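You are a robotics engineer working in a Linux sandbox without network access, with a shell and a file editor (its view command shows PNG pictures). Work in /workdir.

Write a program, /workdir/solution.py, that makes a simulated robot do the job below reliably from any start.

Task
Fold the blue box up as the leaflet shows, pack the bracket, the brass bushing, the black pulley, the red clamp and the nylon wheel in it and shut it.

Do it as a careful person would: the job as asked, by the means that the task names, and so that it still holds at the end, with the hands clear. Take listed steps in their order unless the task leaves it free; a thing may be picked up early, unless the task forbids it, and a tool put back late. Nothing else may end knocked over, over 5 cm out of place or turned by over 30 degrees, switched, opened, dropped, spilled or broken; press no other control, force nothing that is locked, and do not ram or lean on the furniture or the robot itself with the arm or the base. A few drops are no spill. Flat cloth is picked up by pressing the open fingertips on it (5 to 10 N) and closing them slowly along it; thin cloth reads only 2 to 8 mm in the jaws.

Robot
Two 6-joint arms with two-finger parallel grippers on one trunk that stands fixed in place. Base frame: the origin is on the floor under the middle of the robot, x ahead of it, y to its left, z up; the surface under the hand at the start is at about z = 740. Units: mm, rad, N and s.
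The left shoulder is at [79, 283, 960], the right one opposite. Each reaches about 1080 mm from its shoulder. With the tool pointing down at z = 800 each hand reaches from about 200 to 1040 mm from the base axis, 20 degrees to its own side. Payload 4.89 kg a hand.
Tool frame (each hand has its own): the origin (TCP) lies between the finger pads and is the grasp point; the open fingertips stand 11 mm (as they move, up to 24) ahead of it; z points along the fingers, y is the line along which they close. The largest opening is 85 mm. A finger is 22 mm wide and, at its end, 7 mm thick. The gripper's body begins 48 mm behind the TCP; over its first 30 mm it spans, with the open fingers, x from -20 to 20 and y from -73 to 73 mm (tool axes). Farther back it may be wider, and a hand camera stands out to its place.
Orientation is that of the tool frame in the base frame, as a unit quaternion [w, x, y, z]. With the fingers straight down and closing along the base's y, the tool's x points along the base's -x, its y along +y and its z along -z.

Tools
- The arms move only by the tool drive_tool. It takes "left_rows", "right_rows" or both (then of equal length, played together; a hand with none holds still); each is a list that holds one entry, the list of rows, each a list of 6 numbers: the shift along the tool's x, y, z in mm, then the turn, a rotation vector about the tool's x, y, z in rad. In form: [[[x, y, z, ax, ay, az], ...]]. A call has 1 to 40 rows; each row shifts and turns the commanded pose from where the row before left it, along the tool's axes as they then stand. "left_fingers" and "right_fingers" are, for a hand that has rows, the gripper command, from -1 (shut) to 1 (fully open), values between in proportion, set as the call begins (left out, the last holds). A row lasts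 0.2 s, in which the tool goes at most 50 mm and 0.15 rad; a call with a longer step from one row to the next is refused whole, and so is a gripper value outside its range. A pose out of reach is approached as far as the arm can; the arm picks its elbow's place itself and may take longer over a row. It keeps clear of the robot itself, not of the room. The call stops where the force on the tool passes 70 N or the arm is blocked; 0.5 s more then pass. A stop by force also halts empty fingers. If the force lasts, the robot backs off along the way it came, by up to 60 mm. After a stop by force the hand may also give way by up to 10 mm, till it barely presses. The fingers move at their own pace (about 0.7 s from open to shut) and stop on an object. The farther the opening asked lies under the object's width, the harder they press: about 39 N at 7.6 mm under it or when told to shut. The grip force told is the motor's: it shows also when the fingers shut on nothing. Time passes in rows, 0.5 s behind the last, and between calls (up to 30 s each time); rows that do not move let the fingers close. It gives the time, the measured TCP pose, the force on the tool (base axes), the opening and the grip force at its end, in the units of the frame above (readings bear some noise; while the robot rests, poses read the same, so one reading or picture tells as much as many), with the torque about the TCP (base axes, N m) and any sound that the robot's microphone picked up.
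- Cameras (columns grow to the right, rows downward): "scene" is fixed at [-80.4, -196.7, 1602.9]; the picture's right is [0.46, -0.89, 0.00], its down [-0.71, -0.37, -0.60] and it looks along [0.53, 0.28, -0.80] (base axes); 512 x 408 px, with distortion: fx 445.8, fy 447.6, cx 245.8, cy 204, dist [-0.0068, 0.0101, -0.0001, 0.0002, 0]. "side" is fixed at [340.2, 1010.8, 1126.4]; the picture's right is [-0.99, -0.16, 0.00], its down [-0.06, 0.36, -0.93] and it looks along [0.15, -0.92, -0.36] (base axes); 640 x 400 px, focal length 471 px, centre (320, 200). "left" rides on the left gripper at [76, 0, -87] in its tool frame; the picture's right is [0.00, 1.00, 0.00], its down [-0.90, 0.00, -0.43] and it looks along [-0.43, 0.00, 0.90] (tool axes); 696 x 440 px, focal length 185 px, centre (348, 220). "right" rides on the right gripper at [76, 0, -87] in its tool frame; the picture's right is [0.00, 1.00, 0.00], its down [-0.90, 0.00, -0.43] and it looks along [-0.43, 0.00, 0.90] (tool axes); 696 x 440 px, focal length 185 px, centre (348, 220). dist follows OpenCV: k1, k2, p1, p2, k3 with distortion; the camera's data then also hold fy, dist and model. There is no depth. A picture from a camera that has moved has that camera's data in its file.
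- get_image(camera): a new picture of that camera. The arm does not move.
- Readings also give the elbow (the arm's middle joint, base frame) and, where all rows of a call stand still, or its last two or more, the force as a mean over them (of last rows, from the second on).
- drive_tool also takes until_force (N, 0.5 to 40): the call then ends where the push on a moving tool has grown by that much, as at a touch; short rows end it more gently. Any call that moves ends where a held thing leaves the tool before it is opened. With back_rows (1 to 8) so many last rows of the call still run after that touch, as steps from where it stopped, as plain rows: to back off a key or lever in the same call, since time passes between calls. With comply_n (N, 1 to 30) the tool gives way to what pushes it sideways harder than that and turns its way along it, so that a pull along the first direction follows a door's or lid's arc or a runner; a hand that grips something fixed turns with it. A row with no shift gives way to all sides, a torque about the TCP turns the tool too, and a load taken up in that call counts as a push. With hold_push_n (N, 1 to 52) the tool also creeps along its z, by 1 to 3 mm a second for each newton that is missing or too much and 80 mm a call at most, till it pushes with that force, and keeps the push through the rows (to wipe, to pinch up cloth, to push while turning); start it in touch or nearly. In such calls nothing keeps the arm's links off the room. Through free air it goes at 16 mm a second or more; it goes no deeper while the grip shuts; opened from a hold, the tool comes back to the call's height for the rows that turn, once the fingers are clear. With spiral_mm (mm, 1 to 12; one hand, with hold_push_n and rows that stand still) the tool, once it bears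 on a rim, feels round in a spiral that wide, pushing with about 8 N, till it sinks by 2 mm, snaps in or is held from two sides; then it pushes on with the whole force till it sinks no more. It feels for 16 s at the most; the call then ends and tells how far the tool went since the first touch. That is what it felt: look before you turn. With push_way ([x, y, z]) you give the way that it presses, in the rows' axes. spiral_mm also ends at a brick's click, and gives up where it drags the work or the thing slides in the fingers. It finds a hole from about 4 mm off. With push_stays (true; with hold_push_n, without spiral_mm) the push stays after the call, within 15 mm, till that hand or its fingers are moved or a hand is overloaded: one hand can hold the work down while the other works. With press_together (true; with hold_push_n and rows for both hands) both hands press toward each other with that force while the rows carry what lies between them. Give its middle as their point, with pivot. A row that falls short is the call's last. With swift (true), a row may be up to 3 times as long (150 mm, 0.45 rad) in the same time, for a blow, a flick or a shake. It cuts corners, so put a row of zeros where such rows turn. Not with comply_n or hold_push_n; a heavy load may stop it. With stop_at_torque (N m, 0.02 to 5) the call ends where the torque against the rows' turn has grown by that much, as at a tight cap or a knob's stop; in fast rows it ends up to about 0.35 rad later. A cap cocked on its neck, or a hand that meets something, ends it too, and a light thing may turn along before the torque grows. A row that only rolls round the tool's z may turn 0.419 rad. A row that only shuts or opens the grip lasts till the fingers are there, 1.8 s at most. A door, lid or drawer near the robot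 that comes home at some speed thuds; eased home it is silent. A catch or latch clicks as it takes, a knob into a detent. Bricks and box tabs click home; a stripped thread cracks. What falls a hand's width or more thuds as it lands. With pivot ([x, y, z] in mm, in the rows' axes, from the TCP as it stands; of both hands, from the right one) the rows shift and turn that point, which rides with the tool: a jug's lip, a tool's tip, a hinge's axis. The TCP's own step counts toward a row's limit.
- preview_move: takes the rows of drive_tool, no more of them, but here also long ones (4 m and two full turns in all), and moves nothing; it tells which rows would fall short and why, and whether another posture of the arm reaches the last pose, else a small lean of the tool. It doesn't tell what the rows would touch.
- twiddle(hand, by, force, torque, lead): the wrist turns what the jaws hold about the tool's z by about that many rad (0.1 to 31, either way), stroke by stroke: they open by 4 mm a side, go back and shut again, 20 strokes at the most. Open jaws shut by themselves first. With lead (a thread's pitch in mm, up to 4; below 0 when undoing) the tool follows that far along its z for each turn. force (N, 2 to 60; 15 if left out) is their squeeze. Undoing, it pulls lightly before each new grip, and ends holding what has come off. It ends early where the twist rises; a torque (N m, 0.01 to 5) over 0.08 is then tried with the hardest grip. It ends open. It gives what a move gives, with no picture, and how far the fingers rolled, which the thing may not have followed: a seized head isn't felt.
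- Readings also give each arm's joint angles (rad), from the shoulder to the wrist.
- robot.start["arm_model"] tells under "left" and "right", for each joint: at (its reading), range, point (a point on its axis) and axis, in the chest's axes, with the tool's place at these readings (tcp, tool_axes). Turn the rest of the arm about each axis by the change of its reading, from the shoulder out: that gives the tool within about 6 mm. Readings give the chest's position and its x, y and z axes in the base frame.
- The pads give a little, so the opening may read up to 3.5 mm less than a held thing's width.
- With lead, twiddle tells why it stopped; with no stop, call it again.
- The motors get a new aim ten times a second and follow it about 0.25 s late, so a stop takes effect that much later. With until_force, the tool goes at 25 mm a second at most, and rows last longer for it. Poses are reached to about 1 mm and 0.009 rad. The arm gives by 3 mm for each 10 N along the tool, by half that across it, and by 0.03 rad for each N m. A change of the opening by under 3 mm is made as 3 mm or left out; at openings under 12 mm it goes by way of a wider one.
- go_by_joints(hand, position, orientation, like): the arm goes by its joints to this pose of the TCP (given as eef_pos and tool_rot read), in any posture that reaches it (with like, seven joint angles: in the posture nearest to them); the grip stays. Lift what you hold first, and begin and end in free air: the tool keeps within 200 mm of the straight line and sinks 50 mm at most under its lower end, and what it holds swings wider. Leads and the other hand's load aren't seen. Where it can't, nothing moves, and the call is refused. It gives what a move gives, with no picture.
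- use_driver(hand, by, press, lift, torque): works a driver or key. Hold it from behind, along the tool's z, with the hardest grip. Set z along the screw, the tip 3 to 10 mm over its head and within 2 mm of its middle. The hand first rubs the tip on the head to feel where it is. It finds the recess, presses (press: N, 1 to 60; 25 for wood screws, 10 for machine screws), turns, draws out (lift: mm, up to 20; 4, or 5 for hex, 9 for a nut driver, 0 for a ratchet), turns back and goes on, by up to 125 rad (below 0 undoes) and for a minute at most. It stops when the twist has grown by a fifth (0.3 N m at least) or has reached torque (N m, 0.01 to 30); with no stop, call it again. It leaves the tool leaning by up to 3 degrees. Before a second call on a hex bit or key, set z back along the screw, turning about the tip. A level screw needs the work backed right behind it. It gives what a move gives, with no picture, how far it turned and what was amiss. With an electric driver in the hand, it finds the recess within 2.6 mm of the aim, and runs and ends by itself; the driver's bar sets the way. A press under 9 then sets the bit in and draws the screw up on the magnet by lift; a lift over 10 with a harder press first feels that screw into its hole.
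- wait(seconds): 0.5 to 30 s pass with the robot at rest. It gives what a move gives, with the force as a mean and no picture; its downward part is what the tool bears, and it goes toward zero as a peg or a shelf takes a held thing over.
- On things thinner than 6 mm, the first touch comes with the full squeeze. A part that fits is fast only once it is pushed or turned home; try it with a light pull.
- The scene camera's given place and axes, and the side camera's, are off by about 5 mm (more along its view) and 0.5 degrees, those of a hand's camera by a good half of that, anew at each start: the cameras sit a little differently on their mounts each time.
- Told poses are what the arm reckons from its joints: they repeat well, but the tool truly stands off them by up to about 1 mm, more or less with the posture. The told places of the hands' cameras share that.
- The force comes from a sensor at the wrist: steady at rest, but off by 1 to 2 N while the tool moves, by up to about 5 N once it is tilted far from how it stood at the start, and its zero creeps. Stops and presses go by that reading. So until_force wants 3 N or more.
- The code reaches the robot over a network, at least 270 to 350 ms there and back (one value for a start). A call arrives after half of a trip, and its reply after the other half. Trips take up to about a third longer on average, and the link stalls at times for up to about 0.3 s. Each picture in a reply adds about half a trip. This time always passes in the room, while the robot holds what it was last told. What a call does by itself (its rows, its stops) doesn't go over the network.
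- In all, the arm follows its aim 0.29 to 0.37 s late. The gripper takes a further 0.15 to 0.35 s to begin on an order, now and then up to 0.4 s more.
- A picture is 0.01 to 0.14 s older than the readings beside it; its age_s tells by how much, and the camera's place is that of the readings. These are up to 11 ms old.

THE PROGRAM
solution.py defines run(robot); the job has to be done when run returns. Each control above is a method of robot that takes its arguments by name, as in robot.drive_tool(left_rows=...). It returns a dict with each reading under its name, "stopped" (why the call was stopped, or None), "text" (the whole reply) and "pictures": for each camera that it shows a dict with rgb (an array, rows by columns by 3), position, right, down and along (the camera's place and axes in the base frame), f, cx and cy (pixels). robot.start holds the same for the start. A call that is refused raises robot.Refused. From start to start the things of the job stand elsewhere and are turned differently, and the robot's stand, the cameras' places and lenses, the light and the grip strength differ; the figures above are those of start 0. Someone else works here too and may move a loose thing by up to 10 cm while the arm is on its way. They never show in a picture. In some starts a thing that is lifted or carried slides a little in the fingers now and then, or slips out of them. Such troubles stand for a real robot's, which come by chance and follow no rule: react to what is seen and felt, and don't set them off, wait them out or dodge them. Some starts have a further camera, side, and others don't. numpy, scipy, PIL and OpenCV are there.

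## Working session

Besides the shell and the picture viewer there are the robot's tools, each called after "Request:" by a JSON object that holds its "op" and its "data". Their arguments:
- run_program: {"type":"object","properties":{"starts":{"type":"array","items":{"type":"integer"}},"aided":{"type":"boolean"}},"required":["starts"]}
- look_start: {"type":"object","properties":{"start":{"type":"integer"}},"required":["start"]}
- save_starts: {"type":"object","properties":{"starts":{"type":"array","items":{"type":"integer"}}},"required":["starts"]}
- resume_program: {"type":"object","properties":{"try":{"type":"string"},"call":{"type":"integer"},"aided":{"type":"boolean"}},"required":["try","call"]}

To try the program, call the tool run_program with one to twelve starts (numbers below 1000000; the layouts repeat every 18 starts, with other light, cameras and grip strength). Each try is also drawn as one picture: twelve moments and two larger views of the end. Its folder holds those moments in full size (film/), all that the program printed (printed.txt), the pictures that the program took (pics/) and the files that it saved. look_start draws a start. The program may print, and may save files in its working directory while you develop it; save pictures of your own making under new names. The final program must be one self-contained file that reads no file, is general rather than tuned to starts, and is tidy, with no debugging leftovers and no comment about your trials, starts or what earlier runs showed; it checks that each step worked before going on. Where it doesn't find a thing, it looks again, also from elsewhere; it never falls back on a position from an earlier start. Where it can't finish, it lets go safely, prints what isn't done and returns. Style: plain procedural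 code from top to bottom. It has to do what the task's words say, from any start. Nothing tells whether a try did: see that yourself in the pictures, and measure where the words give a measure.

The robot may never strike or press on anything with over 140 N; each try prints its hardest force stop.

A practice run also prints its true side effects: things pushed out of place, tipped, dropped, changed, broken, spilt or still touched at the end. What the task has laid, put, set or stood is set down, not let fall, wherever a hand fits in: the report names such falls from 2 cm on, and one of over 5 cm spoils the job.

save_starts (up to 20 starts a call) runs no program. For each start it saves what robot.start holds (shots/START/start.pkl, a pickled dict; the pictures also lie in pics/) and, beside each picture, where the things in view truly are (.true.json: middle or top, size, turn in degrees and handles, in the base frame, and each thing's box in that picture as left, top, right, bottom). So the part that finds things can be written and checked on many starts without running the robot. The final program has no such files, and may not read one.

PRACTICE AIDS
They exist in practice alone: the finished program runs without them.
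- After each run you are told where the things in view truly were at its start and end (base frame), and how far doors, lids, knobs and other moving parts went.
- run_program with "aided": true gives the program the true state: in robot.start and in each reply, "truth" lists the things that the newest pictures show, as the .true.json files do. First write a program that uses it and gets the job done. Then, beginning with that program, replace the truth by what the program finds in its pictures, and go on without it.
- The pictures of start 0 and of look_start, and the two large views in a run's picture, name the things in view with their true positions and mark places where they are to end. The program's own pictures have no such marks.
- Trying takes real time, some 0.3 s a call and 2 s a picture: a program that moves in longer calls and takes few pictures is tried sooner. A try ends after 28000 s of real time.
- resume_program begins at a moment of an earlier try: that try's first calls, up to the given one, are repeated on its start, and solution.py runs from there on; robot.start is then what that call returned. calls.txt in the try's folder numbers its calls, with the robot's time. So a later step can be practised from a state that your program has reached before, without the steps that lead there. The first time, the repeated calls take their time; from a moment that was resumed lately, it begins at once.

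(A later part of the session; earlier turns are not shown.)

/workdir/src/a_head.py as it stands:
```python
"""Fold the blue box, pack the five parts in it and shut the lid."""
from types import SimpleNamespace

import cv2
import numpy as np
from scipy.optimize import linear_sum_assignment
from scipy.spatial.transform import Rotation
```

```bash
cd /workdir; cat dev/lib0.py
```

```text
import numpy as np, json, time
from scipy.spatial.transform import Rotation as Rot
np.set_printoptions(precision=1, suppress=True, linewidth=200)
DOWN=np.diag([-1.,1,-1])
TIP=24.0
def rx(a): return Rot.from_rotvec([np.radians(a),0,0]).as_matrix()
def ry(a): return Rot.from_rotvec([0,np.radians(a),0]).as_matrix()
def rz(a): return Rot.from_rotvec([0,0,np.radians(a)]).as_matrix()
class S: only=None
def meas(h):
    q=S.r[h+'_tool_rot']
    return np.array(S.r[h+'_eef_pos'],float), Rot.from_quat([q[1],q[2],q[3],q[0]]).as_matrix()
def init(robot):
    S.robot=robot; S.r=robot.start; S.cmd={h:meas(h) for h in ('left','right')}; S.ang={}; S.t0=time.time()
    S.pt={h:np.array([0,0,24.]) for h in S.cmd}; S.O=np.zeros(3); S.B=np.eye(3)
    if 'truth' in robot.start: take(robot.start['truth'])
def take(tr):
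    if isinstance(tr,dict): tr=tr['things']
    got={}
    for x in tr:
        if x['name']=='blue box': S.box=x
        if 'now' in x and x['name'].startswith('blue box'): got[x['name'][9:]]=x['now']
    S.ang.update(got); S.truth=tr
    return got
def setbox():
    S.O=np.array([S.box['centre'][0],S.box['centre'][1],740.]); S.B=rz(S.box['yaw'])
def pic(*cams,tag=''):
    got={}
    for c in cams:
        g=S.robot.get_image(camera=c)
        if 'truth' in g: got.update(take(g['truth']))
    print('PIC',tag,cams,{k:v for k,v in got.items() if abs(v)>0.5 and (S.only is None or any(o in k for o in S.only))},S.box['centre'],S.box['yaw'],S.box['tilt'])
BASE={'left':np.array([60.,420]),'right':np.array([60.,-420])}
def split(h,p,R):
    ax=np.cross([0,0,-1.],R[:,2]); n=np.linalg.norm(ax)
    lean=ax/n*np.arctan2(n,-R[2,2]) if n>1e-9 else np.zeros(3)
    Y=Rot.from_rotvec(-lean).as_matrix()@R@DOWN
    d=(p-242*R[:,2])[:2]-BASE[h]
    az=np.arctan2(d[1],d[0])+(1 if h=='left' else -1)*np.arcsin(min(1,134/np.linalg.norm(d)))
    return lean,az+(np.arctan2(Y[1,0],Y[0,0])-az+np.pi)%(2*np.pi)-np.pi
def seg(h,p0,R0,p1,R1,step,ang):
    l0,y0=split(h,p0,R0); l1,y1=split(h,p1,R1)
    n=max(1,int(np.ceil(max(np.linalg.norm(p1-p0)/step,np.hypot(np.linalg.norm(l1-l0),y1-y0)*1.0/ang))))
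    while True:
        out=[(p0+(p1-p0)*k/n, Rot.from_rotvec(l0+(l1-l0)*k/n).as_matrix()@rz(np.degrees(y0+(y1-y0)*k/n))@DOWN) for k in range(1,n+1)]
        if max(np.linalg.norm(r[3:]) for r in torows(p0,R0,out))<0.149: return out
        n+=1
def torows(p,R,poses):
    rows=[]
    for p1,R1 in poses:
        rows.append([float(v) for v in (*(R.T@(p1-p)),*Rot.from_matrix(R.T@R1).as_rotvec())]); p,R=p1,R1
    return rows
def W(h,t,R):
    Rw=S.B@R
    return S.O+S.B@np.array(t,float)-Rw@S.pt[h], Rw
def tipb(h):
    p,R=meas(h); return S.B.T@(p+R@S.pt[h]-S.O)
def fb(h): return S.B.T@np.array(S.r[h+'_wrist_force'])
def go(h,way,step=45,ang=0.14,fingers=None,tag='',resync=False,still=0,**k):
    if resync: S.cmd[h]=meas(h)
    p,R=S.cmd[h]; poses=[]
    for t,Rb in way:
        p1,R1=W(h,t,Rb); poses+=seg(h,p,R,p1,R1,step,ang); p,R=p1,R1
    poses+=[poses[-1]]*still
    if fingers is not None: k[h+'_fingers']=fingers
    for i in range(0,len(poses),40):
        rows=torows(*S.cmd[h],poses[i:i+40])
        S.r=S.robot.drive_tool(**{h+'_rows':[rows]},**k)
        S.cmd[h]=poses[i:i+40][-1]
        if S.r['stopped']: break
    mp,mR=meas(h)
    extra=notes()
    print(f"{S.r['t']:6.1f} {tag:10s} {h:5s} tip",tipb(h),'err',S.B.T@(mp-S.cmd[h][0]),'rot',np.degrees(Rot.from_matrix(S.cmd[h][1].T@mR).as_rotvec()),'F',fb(h),'w',S.r[h+'_grip_width'],(S.r['stopped'] or '')[:90],extra or '')
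    if S.r['stopped']: S.cmd[h]=(mp,S.cmd[h][1])
    if 'out of reach' in S.r['text']: raise RuntimeError('reach')

def press(h,n,rows=6,way=(0,0,-1),stay=True,tag='press'):
    p,R=S.cmd[h]
    k={'push_stays':True} if stay else {}
    S.r=S.robot.drive_tool(**{h+'_rows':[[[0.]*6]*rows]},hold_push_n=n,push_way=[float(v) for v in R.T@S.B@np.array(way,float)],**k)
    print(f"{S.r['t']:6.1f} {tag:10s} {h:5s} tip",tipb(h),'F',fb(h),S.r['stopped'],{a:b for a,b in S.r.items() if not a.startswith(('left','right','chest','stop')) and a not in('text','t','truth','stopped','pictures')})
    S.cmd[h]=(meas(h)[0],R)

STD=('t:','chest','stops so far','stopped in row')+tuple(h+x for h in('left','right') for x in('_eef','_tool','_wrist','_mean','_moment','_grip','_joint','_elbow',' joints allow','_still'))
def notes():
    return [l[:200] for l in S.r['text'].split('\n') if not l.startswith(STD)]
def rzv(v): return rz(np.degrees(np.arctan2(v[1],v[0])))

def touch(h,n=4,rows=7):
    p,R=S.cmd[h]
    S.r=S.robot.drive_tool(**{h+'_rows':[[[0.]*6]*rows]},hold_push_n=n,push_way=[float(v) for v in R.T@np.array([0,0,-1.])])
    t=tipb(h); print(f"{S.r['t']:6.1f} touch      {h:5s} tip",t,'F',fb(h),S.r['stopped'],notes())
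    mp=meas(h)[0]; S.cmd[h]=(np.array([p[0],p[1],mp[2]-fb(h)[2]*0.3]),R)
    return t[2]
def tipw(w): return 24-53.8*(0.996-np.cos(np.arcsin(w/114.3-0.087)))
def plane(h,hinge,u,cam_out=True,w=85):
    hinge=np.array([*hinge,0.]); u=np.array([*u,0.]); Z=np.array([0,0,1.])
    R=rzv(-u if cam_out else u)@DOWN
    S.pt[h]=np.array([-11. if cam_out else 11.,0,tipw(w)]); S.w=w
    return lambda r,z:(hinge+u*r+Z*z,R)
def edge_lift(h,P,L,inter=9,inter2=5,a1=26):
    go(h,[P(L+5,90)],fingers=2*S.w/85-1)
    go(h,[P(L+5,2)])
    z0=touch(h)-0.1
    way=[P(L+1,z0),P(L-inter/2,z0),P(L-inter,z0),P(L-inter,z0)]
    for a in np.linspace(0,a1,5)[1:]:
        A=np.radians(a); way.append(P(L*np.cos(A)-inter,z0+L*np.sin(A)))
    go(h,way,tag='lift1')
    a0=7
    way=[P(L+3,z0+L*np.sin(A)),P(L+3,z0+4),P(L+2,z0+1),P(L+2,z0+1),P(L-inter2/2,z0+1),P(L-inter2-1,z0+1)]
    for a in np.arange(a0+8,66,8):
        A=np.radians(a); way.append(P((L-inter2-1)*np.cos(A),min(z0+1+L*(np.sin(A)-np.sin(np.radians(a0))),L-12)))
    go(h,way,tag='lift2')
def wait(t):
    S.r=S.robot.wait(seconds=t)
def overfold(h,P,a0,a1,rho):
    way=[]
    for a in list(np.arange(a0,a1,10))+[a1]:
        A=np.radians(a); way.append(P(rho*np.cos(A)+1.4*np.sin(A),1.4+rho*np.sin(A)-1.4*np.cos(A)))
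    go(h,way,still=2,tag=f'over{a1}')
def settle(h):
    p,R=meas(h)
    if np.linalg.norm(p-S.cmd[h][0])>1.3: S.cmd[h]=(p,S.cmd[h][1])
    if np.degrees(Rot.from_matrix(S.cmd[h][1].T@R).magnitude())>0.45: S.cmd[h]=(S.cmd[h][0],R)
def rel(h,d,**k):
    go(h,[(S.B.T@(S.cmd[h][0]+S.cmd[h][1]@S.pt[h]-S.O)+np.array(d,float),S.B.T@S.cmd[h][1])],**k)
def up(h,dz=80):
    rel(h,(0,0,dz),still=1,tag='up'); settle(h)
def hold(h,at,R,n=30,z=2.8):
    S.pt[h]=np.array([0,0,24.])
    go(h,[([*at,110],R),([*at,z+17],R)],fingers=-1)
    go(h,[([*at,z+7],R)],step=5)
    press(h,n)
def ear(h,sx,sy,R,a0=-35,a1=155,side=87,z=15,rho=36,t=0):
    S.pt[h]=np.array([0,0,24.])
    def P(a,z=z):
        A=np.radians(a); e=np.array([-sx*np.sin(A),sy*np.cos(A),0]); n=np.array([-sx*np.cos(A),-sy*np.sin(A),0])
        sup=11*abs(n@R[:,0])+6.5*abs(n@R[:,1])
        H=np.array([sx*(91.5+15/np.tan(np.radians(side))),sy*83.5,z])
        return (H+rho*e-n*(1.4+sup),R)
    go(h,[P(a0,80)],fingers=-1)
    go(h,[P(a0)]+[P(a) for a in np.linspace(a0,a1,12)[1:]],still=1,tag='ear')
    if t: wait(t)
    go(h,[P(a1-35),P(a1-70),P(a1-80),P(a1-80,80)],tag='ear back')
    pic(h)

def repush(h,sx,R,y=-40):
    S.pt[h]=np.array([0,0,24.])
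    sup=11*abs(R[0,0])+6.5*abs(R[0,1])
    P=lambda d,z:([sx*(92.9+sup+d),y,z],R)
    go(h,[P(22,80),P(22,30),P(6,30),P(-1.5,30),P(-1.5,30),P(8,30),P(10,80)],tag='repush')
```

```bash
cd /workdir; for f in e14 e15 e16 e17; do echo "#### $f"; cat dev/$f.py; done
```

```text
#### e14
def run(robot):
    init(robot); setbox(); print(S.box)
    RH=rx(30)@rz(90)@DOWN
    go('left',[([-150,100,200],DOWN)])
    hold('right',(40,0),RH,40)
    P=plane('left',(-91.5,0),(-1,0))
    edge_lift('left',P,49)
    pic('left'); setbox()
    overfold('left',P,80,153,38); pic('right'); wait(12)
    go('left',[P(-10,36),P(20,36),P(20,120)],step=20); pic('right')
    up('right',100)
    go('right',[([100,-100,150],RH)])
    hold('left',(-30,0),rx(-30)@rz(-90)@DOWN,40)
    P=plane('right',(91.5,0),(1,0),cam_out=False)
    edge_lift('right',P,49)
    pic('right'); setbox()
    overfold('right',P,80,153,38); pic('right'); wait(12)
    go('right',[P(-10,36),P(20,36),P(20,120)],step=20); pic('right')
    up('left',30)
    hold('left',(0,55),rx(-30)@rz(-90)@DOWN,40)
    R=rz(90)@DOWN
    ear('right',1,-1,R,t=3)
    ear('right',-1,-1,R,t=3)
    S.only=('front','top','inner','side')
    h='right'
    P=plane('right',(0,-86.5),(0,-1))
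    L=106.5; inter=7; l=54; r0=L-l
    go(h,[P(L+5,90)],fingers=1)
    go(h,[P(L+5,2)])
    z0=touch(h)-0.1
    way=[P(L+1,z0),P(L-inter/2,z0),P(L-inter,z0),P(L-inter,z0)]
    for a in np.linspace(0,38,6)[1:]:
        A=np.radians(a); way.append(P(r0+(l-inter)*np.cos(A),z0+l*np.sin(A)))
    go(h,way,tag='lift1')
    pic(h)
    go(h,[P(L+3,30),P(L+3,z0+4),P(L+2,z0+1)],still=1)
    pic(h)
    way=[P(L-3,z0+1),P(L-6,z0+2)]
    for a in np.linspace(0,50,9)[2:]:
        A=np.radians(a); way.append(P(98*np.cos(A),98*np.sin(A)-5))
    go(h,way,tag='lift2')
    go(h,[P(30,70),P(0,72)],step=12,still=1,tag='to90')
    pic(h)
    def B(b):
        rho=22+b/12; b=np.radians(b)
        return P(-(rho*np.sin(b)-1.4*np.cos(b)),50.4+rho*np.cos(b)+1.4*np.sin(b))
    for b in (30,60,90):
        go(h,[B(b-20),B(b-10),B(b)],still=1,tag=f'B{b}')
        pic(h)
    go(h,[P(-44,50),P(-52,45),P(-53,35)],step=5,still=1,tag='C')
    pic(h)
    go(h,[P(-51,22)],step=5,still=1,tag='C')
    pic(h)
    go(h,[P(-53,55),P(-20,90),P(40,130)],step=15,still=1,tag='off')
    pic(h)
#### e15
def run(robot):
    init(robot); pic('right'); setbox(); print(S.box)
    R=rz(90)@DOWN
    ear('right',1,-1,R,t=3); repush('right',1,R)
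    ear('right',-1,-1,R,t=3); repush('right',-1,R); pic('right')
    S.only=('front','top','inner','side')
    h='right'
    P=plane('right',(0,-86.5),(0,-1))
    L=106.5; inter=7; l=54; r0=L-l
    go(h,[P(L+5,90)],fingers=1)
    go(h,[P(L+5,2)])
    z0=touch(h)-0.1
    way=[P(L+1,z0),P(L-inter/2,z0),P(L-inter,z0),P(L-inter,z0)]
    for a in np.linspace(0,38,6)[1:]:
        A=np.radians(a); way.append(P(r0+(l-inter)*np.cos(A),z0+l*np.sin(A)))
    go(h,way,tag='lift1')
    pic(h)
    go(h,[P(L+3,30),P(L+3,z0+4),P(L+2,z0+1)],still=1)
    pic(h)
    way=[P(L-3,z0+1),P(L-6,z0+2)]
    for a in np.linspace(0,50,9)[2:]:
        A=np.radians(a); way.append(P(98*np.cos(A),98*np.sin(A)-5))
    go(h,way,tag='lift2')
    go(h,[P(30,70),P(0,72)],step=12,still=1,tag='to90')
    pic(h)
    def B(b):
        rho=22+b/12; b=np.radians(b)
        return P(-(rho*np.sin(b)-1.4*np.cos(b)),50.4+rho*np.cos(b)+1.4*np.sin(b))
    for b in (30,60,90):
        go(h,[B(b-20),B(b-10),B(b)],still=1,tag=f'B{b}')
        pic(h)
    go(h,[P(-44,50),P(-52,45),P(-53,35)],step=5,still=1,tag='C')
    pic(h)
    go(h,[P(-51,22)],step=5,still=1,tag='C')
    pic(h)
    go(h,[P(-53,55),P(-20,90),P(40,130)],step=15,still=1,tag='off')
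    pic(h)
#### e16
def run(robot):
    init(robot); pic('right'); setbox(); print(S.box)
    S.only=('front','top','inner','side')
    h='right'
    P=plane('right',(0,-86.5),(0,-1))
    S.cmd[h]=(S.cmd[h][0]+S.B@np.array([0,-0.7,-1.5]),S.cmd[h][1])
    press('left',50,rows=3)
    S.pt[h]=np.array([11.,0,11]); R=rx(-15)@rz(90)@DOWN
    go(h,[([0,-48,14],R),([0,-58,9],R)],step=3,still=1,tag='low')
    pic(h)
    for n in (15,22,30):
        press(h,n,rows=8,way=(0,-1,0),stay=False); print(notes())
        pic(h)
    rel(h,(0,22,3),step=10); up(h,90)
    pic(h)
    if S.ang['front wall']<80: return
    S.only=('back','lid','side')
    up('left',110)
    go('left',[([0,200,150],rx(-15)@rz(-90)@DOWN)])
    RH=rx(30)@rz(90)@DOWN
    hold('right',(0,-10),RH,30)
    pic('left'); setbox()
    R=rz(-90)@DOWN
    ear('left',1,1,R,t=2,side=90); ear('left',-1,1,R,t=2,side=90,a0=-45)
    go('left',[([-150,280,120],R)])
    up('right',130)
    hold('right',(20,230),RH,40)
    for sx,nm in((-1,'left lid wing'),(1,'right lid wing')):
        if sx>0:
            up('right',30); hold('right',(-25,230),RH,40)
        P=plane('left',(sx*87.5,233),(sx,0),cam_out=sx<0,w=60)
        edge_lift('left',P,41.5)
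        pic('left'); setbox()
        overfold('left',P,80,153,31); pic('left')
        go('left',[P(-10,30),P(20,30),P(20,120)],step=20); pic('left')
    P=plane('left',(0,299),(0,1))
    edge_lift('left',P,44)
    pic('left'); setbox()
    overfold('left',P,80,165,33); pic('left'); wait(5)
    go('left',[P(-10,32),P(20,32),P(20,120)],step=20); pic('left')
#### e17
def run(robot):
    init(robot); pic('left'); setbox(); print(S.box)
    S.only=('front','top','inner')
    h='right'
    R=rz(90)@DOWN
    go(h,[([0,-83,100],R),([0,-83,60],R)]); settle(h)
    for n in (8,16,28):
        press(h,n,rows=6,stay=False); print(S.r['text'][-300:] if n==28 else notes())
        pic(h)
    up(h,40)
    R=DOWN
    go(h,[([0,-83,100],R)],fingers=-0.2); pic(h); setbox()
    go(h,[([0,-83,22],R)])
    go(h,[([0,-83,22],R)],fingers=-1,still=3)
    pic(h)
    go(h,[([0,-83,24],R),([35,-83-120,24],R),([35,-83-120,22],R)],step=20,still=1)
    rel(h,(0,0,0),fingers=-0.2,still=3)
    rel(h,(0,0,100))
    pic(h); setbox()
    S.only=('back','lid','side')
    RH=rx(30)@rz(90)@DOWN
    hold('right',(20,230),RH,40)
    for sx,nm in((-1,'left lid wing'),(1,'right lid wing')):
        if sx>0:
            up('right',30); hold('right',(-35,230),RH,40)
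        P=plane('left',(sx*87.5,233),(sx,0),cam_out=sx<0,w=60)
        edge_lift('left',P,41.5)
        pic('left'); setbox()
        overfold('left',P,80,150,31); pic('left')
        go('left',[P(-10,30),P(20,30),P(20,120)],step=20); pic('left')
    P=plane('left',(0,299),(0,1))
    edge_lift('left',P,44)
    pic('left'); setbox()
    overfold('left',P,80,165,33); pic('left'); wait(5)
    go('left',[P(-10,32),P(20,32),P(20,120)],step=20); pic('left')
```

```bash
cd /workdir; for f in e18 e22 e27 e28 e29; do echo "#### $f"; cat dev/$f.py; done; cat tmp/data.py tmp/t2.py tmp/sheet.py
```

```text
#### e18
def run(robot):
    init(robot); pic('left'); setbox(); print(S.box)
    S.only=('back','lid','side')
    RH=rx(30)@rz(90)@DOWN; LH=rx(-30)@rz(-90)@DOWN
    up('right',120)
    go('right',[([100,60,160],RH)])
    hold('left',(-30,230),LH,40)
    P=plane('right',(87.5,233),(1,0),cam_out=False,w=60)
    edge_lift('right',P,41.5)
    pic('right'); setbox()
    overfold('right',P,80,158,31); pic('right'); wait(3)
    go('right',[P(-10,30),P(20,30),P(20,120)],step=20); pic('right')
    S.pt['right']=np.array([0,0,24.])
    go('right',[([100,60,160],RH)])
    up('left',120)
    go('left',[([0,370,140],rz(-90)@DOWN)])
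    hold('right',(0,190),RH,40)
    P=plane('left',(0,299),(0,1))
    edge_lift('left',P,44)
    pic('left'); setbox()
    overfold('left',P,80,168,33); pic('left'); wait(8)
    go('left',[P(-10,32),P(20,32),P(20,120)],step=20); pic('left')
    up('right',130)
    hold('right',(0,-10),RH,30)
    pic('left'); setbox()
    h='left'; S.pt[h]=np.array([0,0,0.])
    def Q(a,d=0):
        A=np.radians(a); e=np.array([0,np.cos(A),np.sin(A)]); n=np.array([0,-np.sin(A),np.cos(A)])
        return (np.array([0,86.5,1.4])+e*209.5+n*(36+d), rx(a)@DOWN)
    go(h,[Q(0,70)],fingers=-0.1)
    go(h,[Q(0)])
    go(h,[Q(0)],fingers=-1,still=3); pic(h)
    go(h,[Q(a) for a in range(5,51,5)],still=1); pic(h,'scene')
    go(h,[Q(a) for a in (45,40,35,30,27)],still=1); pic(h)
    go(h,[Q(27)],fingers=-0.1,still=3)
    go(h,[Q(27,60)]); pic(h,'scene')
#### e22
def things():
    return {x['name']:x for x in S.truth}
def wgo(h,way,**k):
    O,B=S.O,S.B; S.O=np.array([0,0,740.]); S.B=np.eye(3); go(h,way,**k); S.O,S.B=O,B
def run(robot):
    init(robot); pic('right'); setbox(); print(S.box)
    S.only=('back','lid','side')
    RH=rx(30)@rz(90)@DOWN
    S.pt['right']=np.array([0,0,24.])
    up('right',60)
    go('right',[([100,60,160],RH)])
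    up('left',120)
    go('left',[([-120,260,140],DOWN)])
    hold('right',(30,220),RH,40)
    P=plane('left',(-87.5,233),(-1,0),w=60)
    go('left',[P(30,100),P(30,30)],fingers=2*60/85-1)
    overfold('left',P,70,166,31); pic('left'); wait(6)
    go('left',[P(-10,30),P(20,30),P(20,120)],step=20); pic('left')
    go('left',[([0,370,140],rz(-90)@DOWN)])
    up('right',60)
    hold('right',(0,190),RH,40)
    P=plane('left',(0,299),(0,1))
    edge_lift('left',P,44)
    pic('left'); setbox()
    overfold('left',P,80,168,33); pic('left'); wait(8)
    go('left',[P(-10,32),P(20,32),P(20,120)],step=20); pic('left')
    up('right',130)
    hold('right',(15,-10),RH,30)
    pic('left'); setbox()
    h='left'; S.pt[h]=np.array([0,0,0.])
    def Q(a,d=0):
        R=rx(a)@rx(-50)@rz(90)@DOWN
        return (np.array([-86,86.5,1.4])+rx(a)@np.array([0,118,30.6])-d*R[:,2], R)
    go(h,[([-86,290,150],Q(0)[1]),Q(0,60)],fingers=-0.2); pic(h)
    go(h,[Q(0)])
    go(h,[Q(0)],fingers=-1,still=3)
    go(h,[Q(a) for a in range(5,91,5)],still=1); pic(h); wait(5)
    go(h,[Q(a) for a in range(85,44,-5)],still=1)
    go(h,[Q(45)],fingers=-0.3,still=3); pic(h)
    go(h,[Q(45,80)]); pic(h); setbox()
    S.pt[h]=np.array([0,0,24.])
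    go(h,[([-20,330,260],rz(-30)@DOWN)])
    h='right'
    up(h,100)
    wgo(h,[([420,-150,130],ry(25)@DOWN)],fingers=1); pic(h); T=things()
    for name,w,slot in(('bracket',36,(0,36)),('brass bushing',32,(-54,36)),('black pulley',44,(-35,-26)),('red clamp',26,(54,36)),('nylon wheel',36,(35,-26))):
        t=T[name]; yaw=(t['yaw']+90)%180-90 if name in('bracket','red clamp') else 0
        R=rz(yaw)@DOWN; c=t['centre'][:2]; S.pt[h]=np.array([0,0,tipw(w)])
        wgo(h,[([*c,110],R),([*c,4],R)],fingers=2*(w+22)/85-1,still=1)
        wgo(h,[([*c,4],R)],fingers=-1,still=3)
        wgo(h,[([*c,90],R)],still=3); print(name,S.r['right_mean force'] if 'right_mean force' in S.r else None)
        go(h,[([*slot,90],DOWN),([*slot,15],DOWN)],still=1)
        go(h,[([*slot,5],DOWN)],until_force=4,step=4)
        rel(h,(0,0,0),fingers=2*(w+10)/85-1,still=3)
        up(h,90); pic(h)
    print({k:v['centre'] for k,v in things().items() if 'centre' in v and 'box' not in k})
#### e27
def things():
    return {x['name']:x for x in S.truth}
def wgo(h,way,**k):
    O,B=S.O,S.B; S.O=np.array([0,0,740.]); S.B=np.eye(3); go(h,way,**k); S.O,S.B=O,B
def run(robot):
    init(robot); pic('right'); setbox(); print(S.box)
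    S.only=('back','lid','side')
    RH=rx(30)@rz(90)@DOWN
    P=plane('left',(0,299),(0,1))
    pic('left'); setbox()
    overfold('left',P,80,125,33); pic('left')
    go('left',[P(-5,32),P(25,32),P(25,120)],step=20); pic('left')
    up('right',130)
    hold('right',(15,-10),RH,30)
    pic('left'); setbox()
    h='left'; S.pt[h]=np.array([0,0,0.])
    def Q(a,d=0):
        R=rx(a)@rx(-50)@rz(90)@DOWN
        return (np.array([-86,86.5,1.4])+rx(a)@np.array([0,118,30.6])-d*R[:,2], R)
    go(h,[([-86,290,150],Q(0)[1]),Q(0,60)],fingers=-0.2); pic(h)
    go(h,[Q(0)])
    go(h,[Q(0)],fingers=-1,still=3)
    go(h,[Q(a) for a in range(5,91,5)],still=1); pic(h); wait(5)
    go(h,[Q(a) for a in range(85,44,-5)],still=1)
    go(h,[Q(45)],fingers=-0.3,still=3); pic(h)
    go(h,[Q(45,80)]); pic(h); setbox()
    S.pt[h]=np.array([0,0,24.])
    go(h,[([-20,330,260],rz(-30)@DOWN)])
    h='right'
    up(h,100)
    wgo(h,[([420,-150,130],ry(25)@DOWN)],fingers=1); pic(h); T=things()
    for name,w,slot in(('bracket',36,(0,36)),('brass bushing',32,(-54,36)),('black pulley',44,(-35,-26)),('red clamp',26,(54,36)),('nylon wheel',36,(35,-26))):
        t=T[name]; yaw=(t['yaw']+90)%180-90 if name in('bracket','red clamp') else 0
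        R=rz(yaw)@DOWN; c=t['centre'][:2]; S.pt[h]=np.array([0,0,tipw(w)])
        wgo(h,[([*c,110],R),([*c,4],R)],fingers=2*(w+22)/85-1,still=1)
        wgo(h,[([*c,4],R)],fingers=-1,still=3)
        wgo(h,[([*c,90],R)],still=3); print(name,S.r['right_mean force'] if 'right_mean force' in S.r else None)
        go(h,[([*slot,90],DOWN),([*slot,15],DOWN)],still=1)
        go(h,[([*slot,5],DOWN)],until_force=4,step=4)
        rel(h,(0,0,0),fingers=2*(w+10)/85-1,still=3)
        up(h,90); pic(h)
    print({k:v['centre'] for k,v in things().items() if 'centre' in v and 'box' not in k})
#### e28
def lidpt(e,s,d,x=0,a=90):
    e,a=np.radians(e),np.radians(a)
    return np.array([x,86.5+49.5*np.cos(a)-s*np.cos(e)+d*np.sin(e),1.4+49.5*np.sin(a)+s*np.sin(e)+d*np.cos(e)])
def run(robot):
    init(robot); pic('right'); setbox(); print(S.box)
    S.only=('back wall','lid')
    RH=rx(30)@rz(90)@DOWN
    S.pt['right']=np.array([11.,0,24])
    go('right',[([0,-83,110],RH),([0,-83,58],RH)],fingers=-1)
    press('right',15)
    h='left'; R=rz(-90)@DOWN; RL=rx(-40)@R
    S.pt[h]=np.array([-11.,0,24])
    go(h,[([0,290,200],R)],fingers=-1); pic(h)
    def A(a): return ([0,88+212.5*np.cos(np.radians(a)),212.5*np.sin(np.radians(a))-25],R)
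    go(h,[([0,290,95],R)]+[A(a) for a in range(35,91,5)],still=1); pic(h,'right')
    def F(e,s=75):
        p=lidpt(e,s,1.4)
        if e<40: p=lidpt(e,s-22,1.4)-RL[:,0]*22
        return (p,RL)
    go(h,[F(90,135),F(90)],step=20,still=1); pic(h,'right')
    go(h,[F(e) for e in range(85,47,-5)],still=1); pic(h,'right')
    go('right',[([0,-120,90],RH)]); settle('right')
    w=70; S.pt['right']=np.array([0,-w/2,tipw(w)])
    def V(e,s,back=0):
        R=rx(22.2-e)@DOWN
        return (lidpt(e,s,-25)-back*R[:,2],R)
    go('right',[([0,-160,200],V(26,188)[1])],fingers=2*w/85-1)
    go(h,[F(e) for e in range(45,27,-5)]+[F(28)],still=1); pic(h,'right')
    go('right',[V(28,188,60),V(28,188),V(25,188)],step=20,still=1); pic(h,'right')
    RS=rx(-30)@R
    go(h,[([0,110,100],RS),([0,105,38],RS),([0,88,38],RS)],step=20,still=1); pic(h,'right')
    go('right',[V(25,s) for s in (178,170,164,158)],step=5,still=1); pic(h,'right')
    go('right',[V(e,158) for e in (22,19,17)],step=5,still=1); pic(h,'right')
    go('right',[V(e,158) for e in (15,13.5,12)],step=5,still=1); pic(h,'right')
    go('right',[V(12,190)],step=8,still=1); pic(h,'right')
    go('right',[V(e,190) for e in (9,6,3,1)],step=8,still=1); pic(h,'right')
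    go('right',[V(e,190) for e in (0,-1)],step=8,still=1); pic(h,'right')
    go('right',[V(-1,190,50)],step=15,still=1); pic(h,'right')
    go(h,[([0,130,60],RS)]); pic(h,'right')
    wait(20); pic(h,'right')
#### e29
import builtins
def print(*a,**k): pass
CAM=np.array([76.,0,-87])
def view(h,cam,yaw,tilt=25.5,via=(),tag=''):
    R=rz(yaw)@ry(tilt)@DOWN; S.pt[h]=CAM
    go(h,list(via)+[(cam,R)],still=1,fingers=1,tag=tag)
    shot(h,tag)
def shot(h,tag):
    g=S.robot.get_image(camera=h); p,R=meas(h)
    for x in g['truth']['things'] if isinstance(g['truth'],dict) else g['truth']: S.all[x['name']]=x
    S.log.append(dict(tag=tag,hand=h,p=p.tolist(),R=R.tolist(),w=S.r[h+'_grip_width'],truth={k:(v['centre'],v['yaw']) for k,v in S.all.items() if 'yaw' in v and 'centre' in v}))
def park(h):
    s=1 if h=='left' else -1; S.pt[h]=np.zeros(3)
    go(h,[([480,500*s,1080],DOWN)])
def run(robot):
    init(robot); S.log=[]; S.all={}
    for h in ('left','right'):
        S.pt[h]=np.zeros(3); p,R=S.cmd[h]; go(h,[([p[0]-20,p[1],max(p[2],1050)],R)]); park(h)
    view('left',[520,330,1150],60,tag='s'); view('left',[640,200,1150],0,tag='s'); view('left',[560,100,1150],-90,tag='s'); park('left')
    view('right',[520,-100,1150],-60,tag='s'); view('right',[620,-100,1150],0,tag='s'); view('right',[560,60,1150],90,tag='s')
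    try:
        S.pt['right']=np.zeros(3); go('right',[([450,-100,950],DOWN)])
        for n,yaw in (('bracket',20),('brass bushing',-20),('black pulley',40),('red clamp',0),('nylon wheel',30)):
            if n not in S.all: continue
            c=np.array(S.all[n]['centre'][:2]); R=rz(yaw)@DOWN
            if np.linalg.norm(c-BASE['right'])>880: continue
            go('right',[([*c,860],R),([*c,805],R)],still=1); shot('right','pre '+n)
            go('right',[([*c,860],R)])
    except RuntimeError: builtins.print('reach')
    finally:
        json.dump(dict(log=S.log,truth=S.all),open('log.json','w'))
import json,glob,cv2,numpy as np
def loadpic(path):
    c=json.load(open(path[:-4]+'.json')); c['rgb']=cv2.imread(path)[:,:,::-1].copy(); c['hand']='left' if 'left' in path.split('/')[-1] else 'right'; return c
def survey(d):
    L=json.load(open(d+'/log.json')); fs=[f for f in sorted(glob.glob(d+'/pics/*.png')) if '/000_' not in f]
    out=[]
    for f,l in zip(fs,L['log']):
        c=loadpic(f); c.update(tag=l['tag'],truth=l.get('truth'),p=l['p'],R=l['R']); out.append(c)
    return out,L['truth']
DIRS=['runs/035_start0']+sorted(glob.glob('runs/036_*'),key=lambda s:int(s.split('start')[1]))
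import sys; sys.path.insert(0,'tmp')
from data import *
exec(''.join(open(f).read() for f in ('src/a_head.py','src/b_model.py','src/c_see.py')))
np.set_printoptions(precision=1,suppress=True,linewidth=200)
allr=[]
for d in DIRS:
    job=SimpleNamespace(trim={h:np.zeros(7) for h in('left','right')},loose=set())
    V,T=survey(d); b=T['blue box']
    views=[make_view(c['hand'],c) for c in V]
    pose=np.array([*b['centre'][:2],740,b['yaw']])
    p,n=fit_box(views[:6],pose,{},True)
    p,n=fit_box(views,p,{},True)
    v,e,m=job.dbg
    print(d[9:],p-pose,n,'bias %.2f'%v[4],v[5:12],v[12:],'mad %.2f'%np.median(abs(m)),[len(x[0]) for x in e])
    k=0
    for vw,x in zip(views,e):
        if len(x[0]):
            P=box_to_base(p,x[0]); Q=base_to_box(p,unproject(vw,x[2]+x[1]*-v[4],p[2]+2.8)); allr.append(np.c_[x[0][:,:2],Q[:,:2]-x[0][:,:2]])
A=np.vstack(allr); A[:,2]*=np.sign(A[:,0]); A[:,0]=abs(A[:,0]); np.save('tmp/res.npy',A)
for name in ('inner wall','right front ear','right side','right back ear','right wing','flap'):
    o=PANELS[name][3]
    for s,t in zip(o,np.roll(o,-1,0)):
        if s[0]+t[0]<0: continue
        u=(t-s)/np.linalg.norm(t-s); nn=np.array([u[1],-u[0]]); q=A[:,:2]-s; al=q@u; L=np.linalg.norm(t-s); k=(abs(q@nn)<0.05)&(al>0)&(al<L)
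        if k.sum()>10: print(name,s,t,k.sum(),[round(float(np.median(A[kk,2:]@nn)),2) for kk in (k&(al<=L/2),k&(al>L/2)) if kk.any()])
import sys,glob,cv2,numpy as np
d=sys.argv[1] if sys.argv[1]!='-' else sorted(glob.glob('runs/*'))[-1]
fs=sorted(glob.glob(d+'/pics/*.png'))
a,b=(int(sys.argv[2]),int(sys.argv[3])) if len(sys.argv)>3 else (0,99)
fs=fs[a:b]; cols=int(sys.argv[4]) if len(sys.argv)>4 else 3
ims=[]
for f in fs:
    im=cv2.imread(f); im=cv2.resize(im,(560,354)); cv2.putText(im,f.split('/')[-1][:-4],(4,16),0,0.55,(0,255,255),2); ims.append(im)
while len(ims)%cols: ims.append(np.zeros_like(ims[0]))
cv2.imwrite('tmp/a.png',np.vstack([np.hstack(ims[i:i+cols]) for i in range(0,len(ims),cols)]))
```

```bash
cd /workdir; cat tmp/kin.py; cat tmp/maps.py; cat tmp/vis.py | head -80; ls shots | head -30; ls runs/036_start2 runs/036_start2/pics
```

```text
import numpy as np
from scipy.spatial.transform import Rotation as Rot
DOWN=np.diag([-1.,1,-1])
def rx(a): return Rot.from_rotvec([np.radians(a),0,0]).as_matrix()
def ry(a): return Rot.from_rotvec([0,np.radians(a),0]).as_matrix()
def rz(a): return Rot.from_rotvec([0,0,np.radians(a)]).as_matrix()
Z=np.array([0,0,1.])
def arm(h,p,R,w=0):
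    s=1 if h=='left' else -1
    B=np.array([60,420.*s,960])
    z=R[:,2]; Wc=p-242*z; d=Wc-B; r=np.hypot(*d[:2])
    if r<140: return None
    az=np.arctan2(d[1],d[0])+s*np.arcsin(134/r)
    e=np.array([np.cos(az),np.sin(az),0]); n=s*np.array([e[1],-e[0],0])
    a=np.cross(n,z)*s; na=np.linalg.norm(a)
    if na<1e-3: return None
    a/=na
    W2=Wc-100*a; W1=W2-127*n
    u,v=(W1-B)@e,(W1-B)[2]; D=np.hypot(u,v)
    if D>425+392-3 or D<60: return None
    t=np.arctan2(v,u)+np.arccos((425**2+D*D-392**2)/(2*425*D))
    E=B+425*(np.cos(t)*e+np.sin(t)*Z)
    caps={'base':(B-200*Z,B+10*Z,65),'sh':(B,B+145*n,62),'upper':(B+138*n,E+138*n,54),'elbow':(E+145*n,E+15*n,58),'fore':(E+7*n,W1,42),
      'w1':(W1-15*n,W2,42),'w2':(W2-15*a,Wc,42),'w3':(Wc-15*z,p-100*z,42),'palm':(p-100*z,p-75*z,38),'cam':(p+R@[40,0,-100],p+R@[76,0,-97],24),
      'k1':(p+R@[0,40+w*.15,-62],p+R@[0,8+w/2,-12],19),'k2':(p+R@[0,-40-w*.15,-62],p+R@[0,-8-w/2,-12],19)}
    info=dict(az=np.degrees(az),t=np.degrees(t),D=D,u=u,v=v,q5=np.degrees(np.arccos(n@z)),E=E+7*n,q6=np.degrees(np.arctan2(np.cross(-a,R[:,0])@(-z),-a@R[:,0])))
    return caps,info
def segd(a,b,c,d):
    t=np.linspace(0,1,25)[:,None]; P=a+(b-a)*t; v=d-c
    k=np.clip((P-c)@v/(v@v),0,1)[:,None]
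    return np.linalg.norm(P-c-k*v,axis=1).min()
def gap(A,B,top=3):
    out=sorted((round(segd(*a[:2],*b[:2])-a[2]-b[2]),i,j) for i,a in A.items() for j,b in B.items())
    return out[:top]
def pose(O,yaw,t,R,pt=(0,0,24)):
    Rw=rz(yaw)@R
    return np.array([*O,740.])+rz(yaw)@np.array(t,float)-Rw@np.array(pt,float),Rw
if __name__=='__main__':
    print(arm('left',np.array([699.5,374.8,979.3]),DOWN)[1], arm('right',np.array([551.5,-218.1,1013.8]),rz(30)@DOWN)[1])
    RH=rx(30)@rz(90)@DOWN; LH=rx(-30)@rz(-90)@DOWN
    def chk(tag,O,yaw,L,Rr,wl=0,wr=0):
        a=arm('left',*pose(O,yaw,*L),wl); b=arm('right',*pose(O,yaw,*Rr),wr); print(tag,gap(a[0],b[0]))
    chk('026 stop',(481,55),2,((2.4,-20,160),rz(-90)@DOWN,(11,0,24)),((0.8,-93,46.5),rx(35)@rz(90)@DOWN))
    chk('023 stop',(480,54),1,((-72,233,115),rz(180)@DOWN,(11,0,19)),((-35,230,7.7),RH),60)
    chk('wing L ok',(480,54),1,((-62,233,20),DOWN,(-11,0,19)),((20,230,7.7),RH),60)
    chk('wing R',(480,54),1,((-30,230,7.3),LH),((61.9,233,19.6),DOWN,(11,0,19)),0,60)
    chk('wing R2',(480,54),1,((-30,230,7.3),LH),((55,232,7.4),DOWN,(11,0,19)),0,60)
    chk('flap',(480,54),1,((0,267,10),rz(-90)@DOWN,(-11,0,11)),((0,190,7.6),RH),85)
    chk('side L',(433,171),1,((-60,0,20),DOWN,(-11,0,11)),((40,0,7.6),RH),85)
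    chk('side R',(433,171),1,((-30,0,7.6),LH),((60,0,20),DOWN,(11,0,11)),0,85)
    chk('raise',(481,55),1,((-89,56,119),rx(40)@rz(90)@DOWN,(0,0,0)),((0,-10,7.6),RH),0,0)
    chk('front',(433,171),1,((0,55,7.6),LH),((0,-34,45),rz(90)@DOWN,(-11,0,11)),0,85)
import sys; sys.path.insert(0,'tmp')
from vis import *
import pickle
ims=[]
for s in range(18):
    d=pickle.load(open(f'shots/{s}/start.pkl','rb'))
    c=d['pictures']['scene']
    sc=0.4
    im=ortho(c,np.array([0,0,740.]),np.array([0,-1.,0]),np.array([1.,0,0]),(-700,550),(0,1100),sc)[:,:,::-1].copy()
    for v in range(0,1100,100): cv2.line(im,(0,int((1100-v)*sc)),(8,int((1100-v)*sc)),(0,0,255)); cv2.putText(im,str(v),(10,int((1100-v)*sc)+4),0,0.35,(0,255,255))
    for v in range(-700,550,100): cv2.line(im,(int((v+700)*sc),0),(int((v+700)*sc),8),(0,0,255)); cv2.putText(im,str(-v),(int((v+700)*sc)-10,18),0,0.35,(0,255,255))
    for y in (420,-420): cv2.circle(im,(int((700-y)*sc),int((1100-60)*sc)),int(75*sc),(0,255,0))
    cv2.putText(im,str(s),(450,50),0,1,(0,255,0),2)
    ims.append(im)
for k in range(2):
    cv2.imwrite(f'tmp/map{k}.png',np.vstack([np.hstack(ims[k*9+r*3:k*9+r*3+3]) for r in range(3)]))
import json, cv2, numpy as np
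def load(path):
    c=json.load(open(path.replace('.png','.json')))
    for k in ('position','right','down','along'): c[k]=np.array(c[k],float)
    c['rgb']=cv2.imread(path)[:,:,::-1].copy()
    return c
def project(c,P):
    d=P-c['position']; z=d@c['along']; x=d@c['right']/z; y=d@c['down']/z
    if 'dist' in c:
        k1,k2,p1,p2,k3=c['dist']; r2=x*x+y*y; s=1+k1*r2+k2*r2*r2+k3*r2**3
        x,y=x*s+2*p1*x*y+p2*(r2+2*x*x), y*s+p1*(r2+2*y*y)+2*p2*x*y
    return np.stack([c['cx']+c['f']*x, c['cy']+c.get('fy',c['f'])*y],-1)
def ortho(c,O,ex,ey,xr,yr,s):
    xs=np.arange(xr[0],xr[1],1/s); ys=np.arange(yr[1],yr[0],-1/s)
    X,Y=np.meshgrid(xs,ys)
    P=O+X[...,None]*ex+Y[...,None]*ey
    uv=project(c,P).astype(np.float32)-0.5
    return cv2.remap(c['rgb'],uv[...,0],uv[...,1],cv2.INTER_CUBIC)
0
1
10
11
12
13
14
15
16
17
2
3
4
5
6
7
8
9
runs/036_start2:
calls.txt
film
film.png
log.json
pics
printed.txt
solution.py

runs/036_start2/pics:
000_left.json
000_left.png
000_right.json
000_right.png
000_scene.json
000_scene.png
000_side.json
000_side.png
007_left.json
007_left.png
010_left.json
010_left.png
012_left.json
012_left.png
016_right.json
016_right.png
019_right.json
019_right.png
021_right.json
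021_right.png
025_right.json
025_right.png
029_right.json
029_right.png
033_right.json
033_right.png
036_right.json
036_right.png
040_right.json
040_right.png
```

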